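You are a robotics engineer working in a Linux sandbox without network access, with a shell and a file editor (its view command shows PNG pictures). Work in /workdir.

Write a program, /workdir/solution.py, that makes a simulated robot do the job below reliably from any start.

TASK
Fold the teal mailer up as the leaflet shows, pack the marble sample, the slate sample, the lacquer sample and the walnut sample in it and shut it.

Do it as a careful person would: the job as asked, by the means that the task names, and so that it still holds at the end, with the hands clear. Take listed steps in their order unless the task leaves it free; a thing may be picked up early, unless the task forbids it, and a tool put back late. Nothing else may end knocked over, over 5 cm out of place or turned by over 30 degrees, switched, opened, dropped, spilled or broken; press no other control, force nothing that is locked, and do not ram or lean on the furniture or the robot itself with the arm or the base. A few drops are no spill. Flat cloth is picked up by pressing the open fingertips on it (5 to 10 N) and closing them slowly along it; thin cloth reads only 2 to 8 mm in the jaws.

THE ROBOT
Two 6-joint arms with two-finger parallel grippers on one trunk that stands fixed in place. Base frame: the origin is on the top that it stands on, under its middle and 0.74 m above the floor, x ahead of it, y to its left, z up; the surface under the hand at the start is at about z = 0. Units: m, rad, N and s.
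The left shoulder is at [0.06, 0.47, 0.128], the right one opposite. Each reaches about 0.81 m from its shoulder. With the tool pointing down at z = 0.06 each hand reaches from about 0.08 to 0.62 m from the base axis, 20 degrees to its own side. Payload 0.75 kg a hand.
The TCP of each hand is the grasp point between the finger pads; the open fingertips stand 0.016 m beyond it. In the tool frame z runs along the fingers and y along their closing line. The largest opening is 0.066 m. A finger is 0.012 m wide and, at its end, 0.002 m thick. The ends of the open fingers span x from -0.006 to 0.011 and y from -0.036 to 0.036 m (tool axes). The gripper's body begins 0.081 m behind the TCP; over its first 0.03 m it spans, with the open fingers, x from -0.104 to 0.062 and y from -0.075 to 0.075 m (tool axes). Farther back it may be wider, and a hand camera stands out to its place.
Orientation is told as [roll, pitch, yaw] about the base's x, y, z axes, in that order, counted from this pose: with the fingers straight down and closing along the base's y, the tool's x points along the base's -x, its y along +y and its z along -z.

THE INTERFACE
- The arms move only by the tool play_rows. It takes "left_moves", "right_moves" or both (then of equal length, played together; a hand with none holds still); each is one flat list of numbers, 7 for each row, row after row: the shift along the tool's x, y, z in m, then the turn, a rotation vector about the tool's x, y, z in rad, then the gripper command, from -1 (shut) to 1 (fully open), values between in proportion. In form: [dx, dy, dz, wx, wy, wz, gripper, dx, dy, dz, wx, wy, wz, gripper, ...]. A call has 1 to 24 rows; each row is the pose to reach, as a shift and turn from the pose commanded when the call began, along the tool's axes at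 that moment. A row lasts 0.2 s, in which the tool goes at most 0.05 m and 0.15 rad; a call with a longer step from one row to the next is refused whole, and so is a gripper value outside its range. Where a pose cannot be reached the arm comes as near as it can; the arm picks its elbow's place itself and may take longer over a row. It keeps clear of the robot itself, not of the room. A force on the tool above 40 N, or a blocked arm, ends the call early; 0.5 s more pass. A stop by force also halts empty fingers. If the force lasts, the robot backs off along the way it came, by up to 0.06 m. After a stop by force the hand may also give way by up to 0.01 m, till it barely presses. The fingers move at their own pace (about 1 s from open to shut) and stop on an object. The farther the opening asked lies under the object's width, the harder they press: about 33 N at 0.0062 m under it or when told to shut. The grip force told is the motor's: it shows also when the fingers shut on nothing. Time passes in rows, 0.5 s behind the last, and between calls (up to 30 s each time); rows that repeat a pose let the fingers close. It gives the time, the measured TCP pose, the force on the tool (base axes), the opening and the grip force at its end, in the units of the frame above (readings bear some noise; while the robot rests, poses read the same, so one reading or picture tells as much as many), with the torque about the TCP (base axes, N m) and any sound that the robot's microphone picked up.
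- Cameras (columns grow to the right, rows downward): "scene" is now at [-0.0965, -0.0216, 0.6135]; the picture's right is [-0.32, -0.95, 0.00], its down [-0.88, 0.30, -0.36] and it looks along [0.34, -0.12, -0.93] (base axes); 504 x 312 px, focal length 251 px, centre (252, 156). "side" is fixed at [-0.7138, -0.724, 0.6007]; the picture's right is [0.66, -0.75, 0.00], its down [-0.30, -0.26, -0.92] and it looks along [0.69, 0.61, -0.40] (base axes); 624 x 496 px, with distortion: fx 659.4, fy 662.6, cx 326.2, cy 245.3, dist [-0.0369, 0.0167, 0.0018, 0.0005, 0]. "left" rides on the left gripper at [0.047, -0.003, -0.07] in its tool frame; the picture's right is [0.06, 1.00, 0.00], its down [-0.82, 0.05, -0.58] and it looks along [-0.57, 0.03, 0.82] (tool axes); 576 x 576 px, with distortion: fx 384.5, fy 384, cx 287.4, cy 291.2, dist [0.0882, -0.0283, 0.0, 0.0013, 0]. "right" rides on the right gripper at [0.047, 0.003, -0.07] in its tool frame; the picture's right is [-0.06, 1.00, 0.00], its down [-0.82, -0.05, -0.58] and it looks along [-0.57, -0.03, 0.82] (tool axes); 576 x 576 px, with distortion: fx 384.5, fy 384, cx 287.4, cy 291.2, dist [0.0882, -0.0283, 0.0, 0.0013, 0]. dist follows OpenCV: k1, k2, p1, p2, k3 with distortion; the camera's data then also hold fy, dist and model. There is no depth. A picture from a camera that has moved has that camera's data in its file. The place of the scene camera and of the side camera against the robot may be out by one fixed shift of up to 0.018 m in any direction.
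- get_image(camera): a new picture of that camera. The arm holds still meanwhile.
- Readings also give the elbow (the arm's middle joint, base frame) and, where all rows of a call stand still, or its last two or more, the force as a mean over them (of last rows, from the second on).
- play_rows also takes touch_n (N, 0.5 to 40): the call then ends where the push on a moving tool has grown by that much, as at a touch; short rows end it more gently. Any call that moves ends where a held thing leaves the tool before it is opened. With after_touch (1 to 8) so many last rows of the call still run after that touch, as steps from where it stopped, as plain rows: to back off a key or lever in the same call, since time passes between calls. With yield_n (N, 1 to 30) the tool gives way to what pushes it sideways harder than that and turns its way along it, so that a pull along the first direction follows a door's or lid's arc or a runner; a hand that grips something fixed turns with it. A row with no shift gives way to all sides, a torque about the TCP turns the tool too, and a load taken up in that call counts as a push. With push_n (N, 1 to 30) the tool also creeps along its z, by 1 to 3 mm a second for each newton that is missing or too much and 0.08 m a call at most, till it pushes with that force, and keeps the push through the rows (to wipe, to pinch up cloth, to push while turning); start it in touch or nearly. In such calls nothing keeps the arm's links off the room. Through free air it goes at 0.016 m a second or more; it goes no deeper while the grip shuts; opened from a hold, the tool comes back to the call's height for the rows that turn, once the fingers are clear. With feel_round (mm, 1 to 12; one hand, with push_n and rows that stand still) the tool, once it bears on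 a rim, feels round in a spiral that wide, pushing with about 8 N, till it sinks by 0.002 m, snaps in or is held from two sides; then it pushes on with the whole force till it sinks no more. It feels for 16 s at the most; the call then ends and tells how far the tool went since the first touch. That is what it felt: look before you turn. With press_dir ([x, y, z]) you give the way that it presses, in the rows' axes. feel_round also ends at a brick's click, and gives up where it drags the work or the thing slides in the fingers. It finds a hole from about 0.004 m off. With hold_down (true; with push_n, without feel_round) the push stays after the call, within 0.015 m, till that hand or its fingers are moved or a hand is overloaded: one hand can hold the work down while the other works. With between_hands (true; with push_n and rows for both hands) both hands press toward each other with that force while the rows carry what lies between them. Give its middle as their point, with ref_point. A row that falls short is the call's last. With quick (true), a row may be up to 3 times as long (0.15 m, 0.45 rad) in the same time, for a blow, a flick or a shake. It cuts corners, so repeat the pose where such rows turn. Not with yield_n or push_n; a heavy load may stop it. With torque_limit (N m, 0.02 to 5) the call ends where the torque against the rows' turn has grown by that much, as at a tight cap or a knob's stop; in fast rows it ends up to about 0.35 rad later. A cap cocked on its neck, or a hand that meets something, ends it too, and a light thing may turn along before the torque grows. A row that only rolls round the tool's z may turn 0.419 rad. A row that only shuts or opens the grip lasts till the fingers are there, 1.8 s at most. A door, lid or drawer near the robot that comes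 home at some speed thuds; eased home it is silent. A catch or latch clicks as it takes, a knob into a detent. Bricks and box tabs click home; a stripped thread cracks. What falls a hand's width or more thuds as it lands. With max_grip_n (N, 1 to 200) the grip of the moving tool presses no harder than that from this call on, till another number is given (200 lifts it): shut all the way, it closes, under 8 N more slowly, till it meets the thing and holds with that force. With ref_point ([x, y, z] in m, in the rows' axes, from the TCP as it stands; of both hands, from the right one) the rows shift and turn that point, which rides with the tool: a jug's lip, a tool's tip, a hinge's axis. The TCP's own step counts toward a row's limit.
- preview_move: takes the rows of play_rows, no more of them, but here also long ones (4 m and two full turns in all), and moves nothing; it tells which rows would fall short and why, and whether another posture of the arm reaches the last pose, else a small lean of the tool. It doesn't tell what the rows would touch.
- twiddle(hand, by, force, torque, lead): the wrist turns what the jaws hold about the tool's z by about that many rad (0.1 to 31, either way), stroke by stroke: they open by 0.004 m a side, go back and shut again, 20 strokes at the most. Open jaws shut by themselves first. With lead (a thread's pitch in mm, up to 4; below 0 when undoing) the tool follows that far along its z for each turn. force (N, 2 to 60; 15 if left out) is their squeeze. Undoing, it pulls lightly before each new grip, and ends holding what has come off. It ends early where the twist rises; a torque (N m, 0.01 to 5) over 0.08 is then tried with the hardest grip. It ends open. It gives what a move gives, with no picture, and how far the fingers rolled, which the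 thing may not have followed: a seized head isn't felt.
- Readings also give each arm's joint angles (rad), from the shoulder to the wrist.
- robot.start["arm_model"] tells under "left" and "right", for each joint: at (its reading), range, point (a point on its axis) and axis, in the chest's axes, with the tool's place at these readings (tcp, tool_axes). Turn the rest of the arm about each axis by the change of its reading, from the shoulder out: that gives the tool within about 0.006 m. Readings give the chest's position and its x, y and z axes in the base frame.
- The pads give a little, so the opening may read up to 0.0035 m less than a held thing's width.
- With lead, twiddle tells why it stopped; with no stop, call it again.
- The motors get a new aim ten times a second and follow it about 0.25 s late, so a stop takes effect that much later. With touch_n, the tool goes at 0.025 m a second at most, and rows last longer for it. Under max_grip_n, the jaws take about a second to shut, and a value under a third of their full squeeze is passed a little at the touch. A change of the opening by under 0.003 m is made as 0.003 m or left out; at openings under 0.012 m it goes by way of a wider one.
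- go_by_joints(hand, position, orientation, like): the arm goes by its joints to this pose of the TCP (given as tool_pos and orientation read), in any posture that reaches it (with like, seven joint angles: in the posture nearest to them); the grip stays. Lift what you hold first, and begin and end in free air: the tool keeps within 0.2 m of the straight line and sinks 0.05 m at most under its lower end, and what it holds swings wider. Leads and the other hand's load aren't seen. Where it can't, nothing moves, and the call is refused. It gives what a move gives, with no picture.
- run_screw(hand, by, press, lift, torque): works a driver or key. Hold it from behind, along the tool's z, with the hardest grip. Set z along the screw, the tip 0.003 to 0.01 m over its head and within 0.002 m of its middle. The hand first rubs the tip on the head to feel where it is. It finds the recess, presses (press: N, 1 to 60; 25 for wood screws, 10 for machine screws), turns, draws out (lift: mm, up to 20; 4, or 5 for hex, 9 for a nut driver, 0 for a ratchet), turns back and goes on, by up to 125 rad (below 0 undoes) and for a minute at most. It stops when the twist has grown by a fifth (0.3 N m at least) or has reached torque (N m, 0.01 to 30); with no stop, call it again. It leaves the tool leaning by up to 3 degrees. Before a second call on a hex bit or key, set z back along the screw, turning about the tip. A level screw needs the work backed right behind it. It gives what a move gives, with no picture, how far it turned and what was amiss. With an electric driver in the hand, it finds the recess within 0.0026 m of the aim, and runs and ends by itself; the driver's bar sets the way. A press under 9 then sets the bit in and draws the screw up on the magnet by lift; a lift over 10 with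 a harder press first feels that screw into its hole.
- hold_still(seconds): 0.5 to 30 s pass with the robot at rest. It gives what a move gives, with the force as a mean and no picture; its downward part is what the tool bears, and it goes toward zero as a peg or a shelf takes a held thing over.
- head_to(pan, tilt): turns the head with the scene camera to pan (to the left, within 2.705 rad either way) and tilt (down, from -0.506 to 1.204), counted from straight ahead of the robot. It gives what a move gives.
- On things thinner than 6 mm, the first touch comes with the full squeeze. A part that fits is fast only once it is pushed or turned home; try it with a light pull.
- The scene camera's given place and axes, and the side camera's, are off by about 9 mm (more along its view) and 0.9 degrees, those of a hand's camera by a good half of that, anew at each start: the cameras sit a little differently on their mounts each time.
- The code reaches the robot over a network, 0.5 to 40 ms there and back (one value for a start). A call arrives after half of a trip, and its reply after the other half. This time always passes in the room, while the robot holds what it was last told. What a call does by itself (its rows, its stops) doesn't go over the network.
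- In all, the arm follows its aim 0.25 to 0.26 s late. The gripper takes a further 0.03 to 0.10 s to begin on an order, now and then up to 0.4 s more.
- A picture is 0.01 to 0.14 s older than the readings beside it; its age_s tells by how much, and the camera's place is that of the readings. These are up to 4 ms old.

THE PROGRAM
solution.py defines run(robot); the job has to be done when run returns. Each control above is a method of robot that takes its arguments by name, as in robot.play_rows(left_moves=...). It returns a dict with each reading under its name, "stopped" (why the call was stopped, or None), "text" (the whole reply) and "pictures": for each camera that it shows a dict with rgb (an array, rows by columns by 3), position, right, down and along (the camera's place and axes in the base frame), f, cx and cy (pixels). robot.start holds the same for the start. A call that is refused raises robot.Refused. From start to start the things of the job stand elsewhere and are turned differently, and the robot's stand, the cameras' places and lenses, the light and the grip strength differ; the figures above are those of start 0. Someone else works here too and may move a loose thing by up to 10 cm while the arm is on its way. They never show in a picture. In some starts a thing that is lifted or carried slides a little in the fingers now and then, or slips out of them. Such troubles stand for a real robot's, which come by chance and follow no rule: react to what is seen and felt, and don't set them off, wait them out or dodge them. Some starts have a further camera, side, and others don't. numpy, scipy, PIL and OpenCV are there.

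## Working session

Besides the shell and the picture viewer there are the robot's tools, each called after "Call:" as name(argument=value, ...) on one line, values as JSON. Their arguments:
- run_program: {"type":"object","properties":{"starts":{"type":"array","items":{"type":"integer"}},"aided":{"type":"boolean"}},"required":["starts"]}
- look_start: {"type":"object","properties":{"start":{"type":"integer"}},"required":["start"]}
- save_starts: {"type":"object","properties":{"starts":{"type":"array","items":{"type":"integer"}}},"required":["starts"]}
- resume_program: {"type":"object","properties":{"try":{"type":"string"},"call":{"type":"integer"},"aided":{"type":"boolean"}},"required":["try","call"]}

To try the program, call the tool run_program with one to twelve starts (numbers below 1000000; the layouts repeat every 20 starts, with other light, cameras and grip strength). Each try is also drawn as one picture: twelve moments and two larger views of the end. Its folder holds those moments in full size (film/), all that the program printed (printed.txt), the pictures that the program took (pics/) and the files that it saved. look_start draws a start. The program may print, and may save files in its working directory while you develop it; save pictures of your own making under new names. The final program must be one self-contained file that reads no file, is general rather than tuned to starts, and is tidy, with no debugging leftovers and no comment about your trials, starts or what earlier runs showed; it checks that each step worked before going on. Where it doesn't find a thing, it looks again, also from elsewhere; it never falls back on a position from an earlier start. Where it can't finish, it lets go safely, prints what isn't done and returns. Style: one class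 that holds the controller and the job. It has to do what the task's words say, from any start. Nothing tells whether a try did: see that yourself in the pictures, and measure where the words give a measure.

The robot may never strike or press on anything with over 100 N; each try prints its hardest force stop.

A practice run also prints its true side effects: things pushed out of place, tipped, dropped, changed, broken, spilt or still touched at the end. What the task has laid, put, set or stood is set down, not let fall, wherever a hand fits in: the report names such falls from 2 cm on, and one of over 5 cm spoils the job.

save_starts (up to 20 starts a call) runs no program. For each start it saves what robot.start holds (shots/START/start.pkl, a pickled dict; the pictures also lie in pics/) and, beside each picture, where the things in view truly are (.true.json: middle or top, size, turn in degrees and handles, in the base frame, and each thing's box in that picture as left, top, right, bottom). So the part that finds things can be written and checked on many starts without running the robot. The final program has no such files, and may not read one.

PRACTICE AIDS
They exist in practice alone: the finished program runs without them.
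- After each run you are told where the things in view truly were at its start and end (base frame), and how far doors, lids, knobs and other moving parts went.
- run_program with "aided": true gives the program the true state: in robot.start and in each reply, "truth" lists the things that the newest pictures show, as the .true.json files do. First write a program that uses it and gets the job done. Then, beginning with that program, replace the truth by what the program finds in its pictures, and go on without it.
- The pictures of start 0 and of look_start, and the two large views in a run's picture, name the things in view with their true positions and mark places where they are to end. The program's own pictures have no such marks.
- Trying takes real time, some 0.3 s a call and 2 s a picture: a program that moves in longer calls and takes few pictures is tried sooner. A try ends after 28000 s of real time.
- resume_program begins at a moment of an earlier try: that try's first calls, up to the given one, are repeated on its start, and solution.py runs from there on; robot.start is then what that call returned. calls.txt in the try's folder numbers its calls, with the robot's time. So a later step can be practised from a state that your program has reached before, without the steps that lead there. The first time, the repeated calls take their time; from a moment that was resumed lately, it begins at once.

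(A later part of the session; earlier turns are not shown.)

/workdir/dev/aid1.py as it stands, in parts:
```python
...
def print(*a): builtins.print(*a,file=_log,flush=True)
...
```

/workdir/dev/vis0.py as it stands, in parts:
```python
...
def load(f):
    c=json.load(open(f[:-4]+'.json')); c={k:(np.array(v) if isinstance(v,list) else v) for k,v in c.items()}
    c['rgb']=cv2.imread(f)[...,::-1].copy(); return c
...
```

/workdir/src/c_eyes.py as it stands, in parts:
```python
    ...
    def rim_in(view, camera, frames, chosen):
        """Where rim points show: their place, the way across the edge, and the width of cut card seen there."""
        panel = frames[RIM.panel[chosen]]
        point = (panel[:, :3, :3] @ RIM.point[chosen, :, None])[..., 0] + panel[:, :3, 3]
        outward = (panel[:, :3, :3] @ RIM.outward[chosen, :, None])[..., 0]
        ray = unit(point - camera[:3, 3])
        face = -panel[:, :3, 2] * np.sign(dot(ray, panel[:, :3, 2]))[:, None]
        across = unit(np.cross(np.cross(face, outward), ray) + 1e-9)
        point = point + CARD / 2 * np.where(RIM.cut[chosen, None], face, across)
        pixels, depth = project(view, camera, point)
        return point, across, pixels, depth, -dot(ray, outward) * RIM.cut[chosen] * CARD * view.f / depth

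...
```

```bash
            guesses = s.chance.multivariate_normal(s.state, s.doubt, 10)
            fits += [s.fit(views, guess, .6) for guess in guesses]
        best = max(fits, key=lambda one: one.score)
        if best.agreement.get('scene', 1) < .45:
            kept = s.state.copy(), s.doubt.copy()
            x, y, yaw = s.search(views[0], (.15, .15, .8))
            s.expect_box(place(x, y, deg(yaw)), .008)
            moved = s.fit(views, s.state, 1)
            best = moved if moved.score > best.score + 3 else best
            s.state, s.doubt = kept
        s.fitted(views, best)  # dev
        s.state, s.doubt, s.agreement = best.state, np.linalg.inv(best.information), best.agreement
        s.doubt = (s.doubt + s.doubt.T) / 2
        s.box, s.angle = s.shape(s.state)
        for h in HANDS:
            s.arm[h].goal = s.forward(h, s.arm[h].q + s.offset(h))
E
cat > /workdir/src/tv1.py <<'E'
import pickle,json,glob,time,sys
src=''.join(open('/workdir/src/'+f).read() for f in('a_head.py','b_arms.py','c_eyes.py'))
exec(src); exec(open('/workdir/src/draw.py').read())
np.set_printoptions(precision=3,suppress=True,linewidth=200)
class R:
    def __init__(s,n): s.start=pickle.load(open('/workdir/shots/%d/start.pkl'%n,'rb'))
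    def get_image(s,camera): return s.start
MailerPacker.fitted=lambda *a:0
ims=[]
print(len(RIM.point),[len(cv2.convexHull(np.float32(p.outline))) for p in PANELS.values()])
for n in range(20):
    s=MailerPacker(R(n)); t0=time.time(); v=s.snap('scene'); s.expect_box(place(.15,.1,0),.1)
    x,y,yaw=s.search(v,(.25,.35,np.pi)); s.expect_box(place(x,y,deg(yaw)),.02); t1=time.time()
    s.absorb([v],.001); t2=time.time()
    T=json.load(open(glob.glob('/workdir/shots/%d/pics/*scene.true.json'%n)[0])); T=T if isinstance(T,list) else T['things']
    m=[t for t in T if t['name']=='teal mailer']
    m=m and m[0]
    print(n,array([x,y,deg(yaw)]),s.state[PLACE]*(1,1,57.3),m and (m['centre'][:2],round(m['yaw']+90,1)),s.agreement,'%.2f %.2f'%(t1-t0,t2-t1))
    if n in(0,3,5,8,11,17): ims.append(overlay(s,v,s.state,1.3))
cv2.imwrite('/tmp/m.png',np.vstack([np.hstack(ims[:3]),np.hstack(ims[3:])]))
E
cat > /workdir/src/draw.py <<'E'
def overlay(s,v,state,k=1.,text=''):
    im=cv2.resize(np.uint8(v.rgb.clip(0,255)*(.6+.4*v.clear[...,None]))[...,::-1].copy(),None,fx=k,fy=k,interpolation=cv2.INTER_CUBIC if k>1 else cv2.INTER_AREA)
    for p in (v.edges.data[:-1,:2]+.5)*k: im[min(int(p[1]),im.shape[0]-1),min(int(p[0]),im.shape[1]-1)]=(255,0,0)
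    frames=array(list(unfold(*s.shape(state)).values())); cam=s.camera_pose(v,state); ch=s.visible(v,cam,frames)
    px=s.rim_in(v,cam,frames,ch)[2]; c=s.compare(v,state,frames,ch)
    for p,ok in zip(px,c.apart<2*c.noise): cv2.circle(im,tuple(np.int32((p+.5)*k).tolist()),1 if v.q is None else 2,(0,255,0) if ok else (0,0,255),-1)
    if v.q is not None:
        T=s.forward(v.camera,v.q+state[OFFSET[v.camera]])
        for p in project(v,cam,at(T,[(x,y*getattr(v,'w',s.width(v.camera))/2,.016) for x in(-.001,.011) for y in(1,-1)]))[0]: cv2.circle(im,tuple(np.int32((p+.5)*k).tolist()),1,(0,255,255),-1)
    cv2.putText(im,text,(4,14),0,.5,(255,255,255),1)
    return im
E
cd /workdir/src && OMP_NUM_THREADS=1 python3 tv1.py
```

```text
947 [4, 4, 4, 4, 10, 5, 5, 8, 4, 4, 4, 5, 5, 8, 4, 4, 4]
0 [  0.209   0.104 126.655] [  0.203   0.12  123.732] ([0.125, 0.146], -2.0) {'scene': np.float64(0.023460549040506002)} 0.68 0.99
1 [  0.18    0.179 133.809] [  0.165   0.189 127.938] ([0.065, 0.177], 5.0) {'scene': np.float64(0.03155662593034173)} 0.51 1.05
2 [  0.212   0.132 117.899] [  0.205   0.128 118.395] ([0.103, 0.174], -13.0) {'scene': np.float64(0.033529268105318866)} 0.54 0.99
3 [  0.213   0.106 115.332] [  0.208   0.105 119.926] ([0.12, 0.161], -16.0) {'scene': np.float64(0.03235355116856667)} 0.63 0.93
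4 [   0.157    0.165 -152.185] [   0.164    0.156 -159.325] ([0.047, 0.176], -23.0) {'scene': np.float64(0.0396459198547832)} 0.50 1.07
5 [  0.141   0.202 148.78 ] [  0.14    0.226 138.525] ([0.035, 0.182], 18.0) {'scene': np.float64(0.04425827141062328)} 0.53 0.94
6 [   0.215    0.163 -153.675] [   0.23     0.148 -163.647] ([0.119, 0.174], -28.0) {'scene': np.float64(0.03751624754302131)} 0.55 0.90
7 [ 0.094  0.118 72.275] [ 0.082  0.128 74.55 ] ([0.047, 0.174], -17.0) {'scene': np.float64(0.050712486235252485)} 0.51 1.02
8 [ 0.14   0.157 91.22 ] [ 0.132  0.142 94.703] ([0.07, 0.159], 0.0) {'scene': np.float64(0.05056017579127684)} 0.46 0.89
9 [  0.222   0.168 140.64 ] [  0.21    0.188 133.234] ([0.108, 0.172], 11.0) {'scene': np.float64(0.03128267456547046)} 0.59 0.94
10 [  0.226   0.107 117.17 ] [  0.227   0.108 123.074] ([0.126, 0.152], -13.0) {'scene': np.float64(0.030920107909072733)} 0.49 1.04
11 [  0.224   0.132 114.909] [  0.235   0.143 120.868] ([0.132, 0.177], -16.0) {'scene': np.float64(0.034979322860547744)} 0.51 0.98
12 [  0.213   0.144 130.802] [  0.222   0.169 123.59 ] ([0.109, 0.161], 2.0) {'scene': np.float64(0.026705202975699997)} 0.59 0.92
13 [  0.222   0.095 112.5  ] [  0.23    0.097 117.552] ([0.139, 0.148], -16.0) {'scene': np.float64(0.023432758529906457)} 0.48 0.90
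14 [  0.186   0.138 128.907] [  0.194   0.165 119.781] ([0.101, 0.172], -2.0) {'scene': np.float64(0.03221158667726506)} 0.45 0.89
15 [ 0.151  0.112 95.423] [ 0.122  0.125 88.842] ([0.112, 0.177], -27.0) {'scene': np.float64(0.022300930818113622)} 0.52 1.03
16 [  0.224   0.095 119.08 ] [  0.217   0.089 124.627] ([0.149, 0.155], -12.0) {'scene': np.float64(0.029650421918784715)} 0.53 1.07
17 [   0.145    0.21  -151.685] [   0.132    0.205 -160.713] ([0.041, 0.184], -19.0) {'scene': np.float64(0.023842438463088155)} 0.50 0.93
18 [  0.227   0.188 145.33 ] [  0.224   0.217 135.908] ([0.113, 0.184], 13.0) {'scene': np.float64(0.031207192164831556)} 0.55 0.91
19 [  0.21    0.182 165.625] [  0.203   0.199 162.805] ([0.13, 0.177], 33.0) {'scene': np.float64(0.03404771814797034)} 0.51 1.02
```

```bash
cd /workdir/src && sed -i 's/across = unit(np.cross(np.cross(face, outward), ray) + 1e-9)/across = unit(np.cross(ray, np.cross(face, outward)) + 1e-9)/' c_eyes.py && sed -i "s/s.agreement,'%.2f/'%.2f'%s.agreement['scene'],'%.2f/" tv1.py && OMP_NUM_THREADS=1 python3 tv1.py
```

```text
947 [4, 4, 4, 4, 10, 5, 5, 8, 4, 4, 4, 5, 5, 8, 4, 4, 4]
0 [ 0.115  0.142 -2.694] [ 0.114  0.138 -2.302] ([0.125, 0.146], -2.0) 0.87 0.37 0.02
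1 [0.079 0.196 4.065] [0.081 0.193 4.321] ([0.065, 0.177], 5.0) 0.86 0.31 0.02
2 [  0.12    0.185 -14.062] [  0.118   0.173 -13.161] ([0.103, 0.174], -13.0) 0.86 0.34 0.03
3 [  0.125   0.164 -16.086] [  0.123   0.158 -16.015] ([0.12, 0.161], -16.0) 0.88 0.31 0.02
4 [  0.061   0.167 -22.525] [  0.066   0.17  -22.787] ([0.047, 0.176], -23.0) 0.85 0.32 0.03
5 [ 0.04   0.201 18.434] [ 0.039  0.193 18.897] ([0.035, 0.182], 18.0) 0.84 0.29 0.03
6 [  0.126   0.165 -28.24 ] [  0.133   0.166 -27.727] ([0.119, 0.174], -28.0) 0.85 0.30 0.02
7 [  0.056   0.178 -16.851] [  0.057   0.178 -16.794] ([0.047, 0.174], -17.0) 0.81 0.33 0.03
8 [0.082 0.167 0.006] [0.081 0.165 0.44 ] ([0.07, 0.159], 0.0) 0.83 0.35 0.02
9 [ 0.122  0.18  10.133] [ 0.121  0.176 10.718] ([0.108, 0.172], 11.0) 0.87 0.29 0.02
10 [  0.136   0.159 -12.973] [  0.139   0.159 -12.69 ] ([0.126, 0.152], -13.0) 0.83 0.28 0.02
11 [  0.14    0.192 -16.486] [  0.14    0.189 -15.993] ([0.132, 0.177], -16.0) 0.87 0.29 0.03
12 [0.116 0.174 2.472] [0.116 0.168 2.673] ([0.109, 0.161], 2.0) 0.86 0.28 0.02
13 [  0.138   0.149 -15.665] [  0.14    0.146 -15.555] ([0.139, 0.148], -16.0) 0.86 0.29 0.02
14 [ 0.088  0.172 -1.088] [ 0.087  0.167 -0.609] ([0.101, 0.172], -2.0) 0.88 0.31 0.02
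15 [  0.104   0.186 -25.144] [  0.101   0.186 -25.133] ([0.112, 0.177], -27.0) 0.86 0.29 0.02
16 [  0.142   0.148 -11.191] [  0.148   0.151 -11.601] ([0.149, 0.155], -12.0) 0.87 0.29 0.02
17 [  0.045   0.198 -18.961] [  0.044   0.193 -19.037] ([0.041, 0.184], -19.0) 0.82 0.30 0.02
18 [ 0.126  0.196 14.14 ] [ 0.124  0.194 14.272] ([0.113, 0.184], 13.0) 0.87 0.28 0.02
19 [ 0.118  0.158 33.724] [ 0.121  0.167 33.601] ([0.13, 0.177], 33.0) 0.87 0.29 0.03
```

View /tmp/m.png

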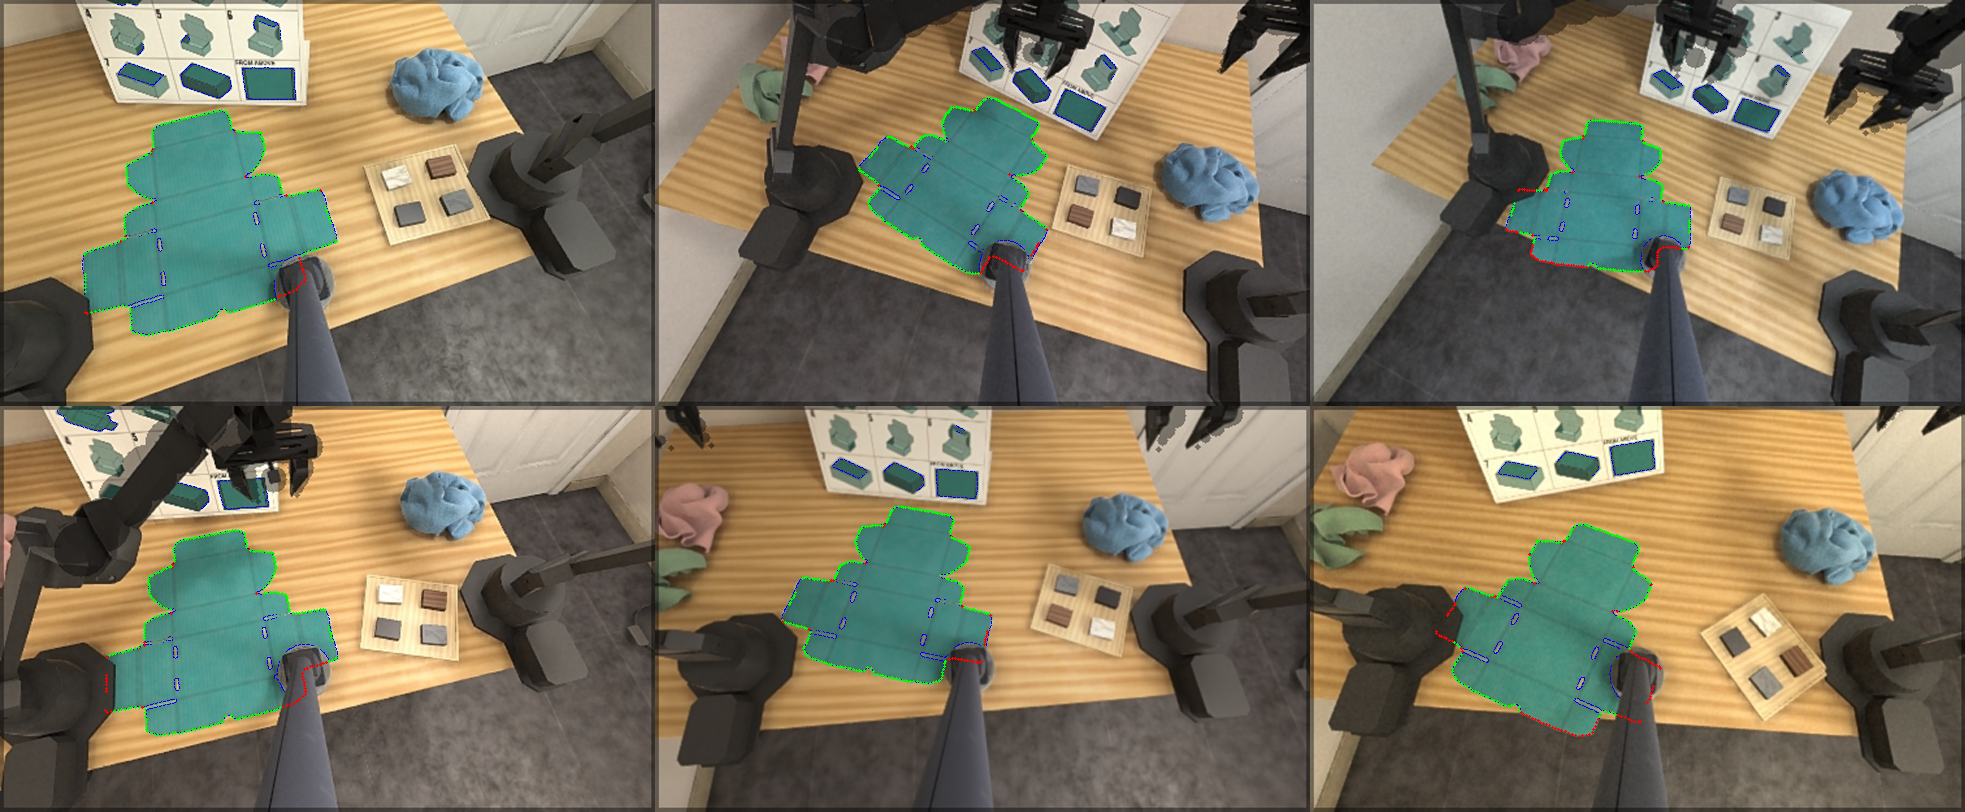

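```bash
cd /workdir/src && cat > lay.py <<'E'
import json,glob,numpy as np
L={}
for n in range(20):
    T={}
    for f in glob.glob('/workdir/shots/%d/pics/*.true.json'%n):
        t=json.load(open(f)); T.update({x['name']:x for x in (t if isinstance(t,list) else t['things'])})
    L[n]=T
if __name__=='__main__':
  print([ {k:v for k,v in t.items() if k!='box'} for n,t in L[0].items() if 'mailer' not in n and 'sample' not in n[-7:] and 'towel' not in n and 'pyj' not in n])
  for n,T in L.items():
    m=T['teal mailer']; o=[(k[:9],t.get('centre',t.get('top'))[:2],t.get('yaw'),t.get('size') if n<2 else '') for k,t in T.items() if 'leaf' in k or 'board' in k]
    print(n,m['centre'][:2],m['yaw']+90,o)
E
python3 lay.py; grep -n "leaf" /workdir/dev/lay.py | head
```

```text
[{'name': 'sample board', 'centre': [0.098, -0.274, 0.005], 'size': [0.17, 0.2, 0.009], 'yaw': 176.0, 'tilt': 0, 'foot_top_z': [0.0, 0.009]}]
0 [0.125, 0.146] -2.0 [('sample bo', [0.098, -0.274], 176.0, [0.17, 0.2, 0.009])]
1 [0.065, 0.177] 5.0 [('mailer le', [0.532, 0.238], -100.0, [0.42, 0.193, 0.265]), ('sample bo', [0.083, -0.159], -95.0, [0.17, 0.2, 0.009])]
2 [0.103, 0.174] -13.0 [('mailer le', [0.534, 0.164], -83.0, ''), ('sample bo', [0.224, -0.167], -176.0, '')]
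3 [0.12, 0.161] -16.0 [('mailer le', [0.522, 0.028], -106.0, '')]
4 [0.047, 0.176] -23.0 [('mailer le', [0.471, 0.101], -85.0, ''), ('sample bo', [0.183, -0.16], 171.0, '')]
5 [0.035, 0.182] 18.0 [('mailer le', [0.544, 0.041], -90.0, ''), ('sample bo', [0.195, -0.172], 6.0, '')]
6 [0.119, 0.174] -28.0 [('mailer le', [0.524, 0.154], -90.0, '')]
7 [0.047, 0.174] -17.0 [('mailer le', [0.551, 0.221], -96.0, ''), ('sample bo', [0.094, -0.163], -82.0, '')]
8 [0.07, 0.159] 0.0 [('mailer le', [0.525, 0.18], -98.0, '')]
9 [0.108, 0.172] 11.0 [('mailer le', [0.55, 0.104], -99.0, '')]
10 [0.126, 0.152] -13.0 [('mailer le', [0.538, 0.097], -89.0, '')]
11 [0.132, 0.177] -16.0 [('sample bo', [0.119, -0.262], -23.0, ''), ('mailer le', [0.557, 0.12], -100.0, '')]
12 [0.109, 0.161] 2.0 [('mailer le', [0.52, 0.201], -96.0, '')]
13 [0.139, 0.148] -16.0 [('mailer le', [0.558, 0.026], -86.0, '')]
14 [0.101, 0.172] -2.0 [('sample bo', [0.107, -0.227], -154.0, ''), ('mailer le', [0.539, 0.18], -85.0, '')]
15 [0.112, 0.177] -27.0 [('mailer le', [0.533, 0.171], -74.0, '')]
16 [0.149, 0.155] -12.0 [('sample bo', [0.072, -0.288], -6.0, ''), ('mailer le', [0.557, 0.135], -79.0, '')]
17 [0.041, 0.184] -19.0 [('mailer le', [0.544, 0.195], -73.0, ''), ('sample bo', [0.066, -0.25], 126.0, '')]
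18 [0.113, 0.184] 13.0 [('mailer le', [0.552, 0.213], -89.0, ''), ('sample bo', [0.209, -0.181], 102.0, '')]
19 [0.13, 0.177] 33.0 [('mailer le', [0.53, 0.095], -107.0, '')]
16:        cv2.polylines(im,[px(C)],True,(0,0,200) if 'leaf' in n else (0,0,0))
17:        if 'leaf' in n: o.append('leaf xmin %.3f y %.2f..%.2f'%(C[:,0].min(),C[:,1].min(),C[:,1].max()))
```

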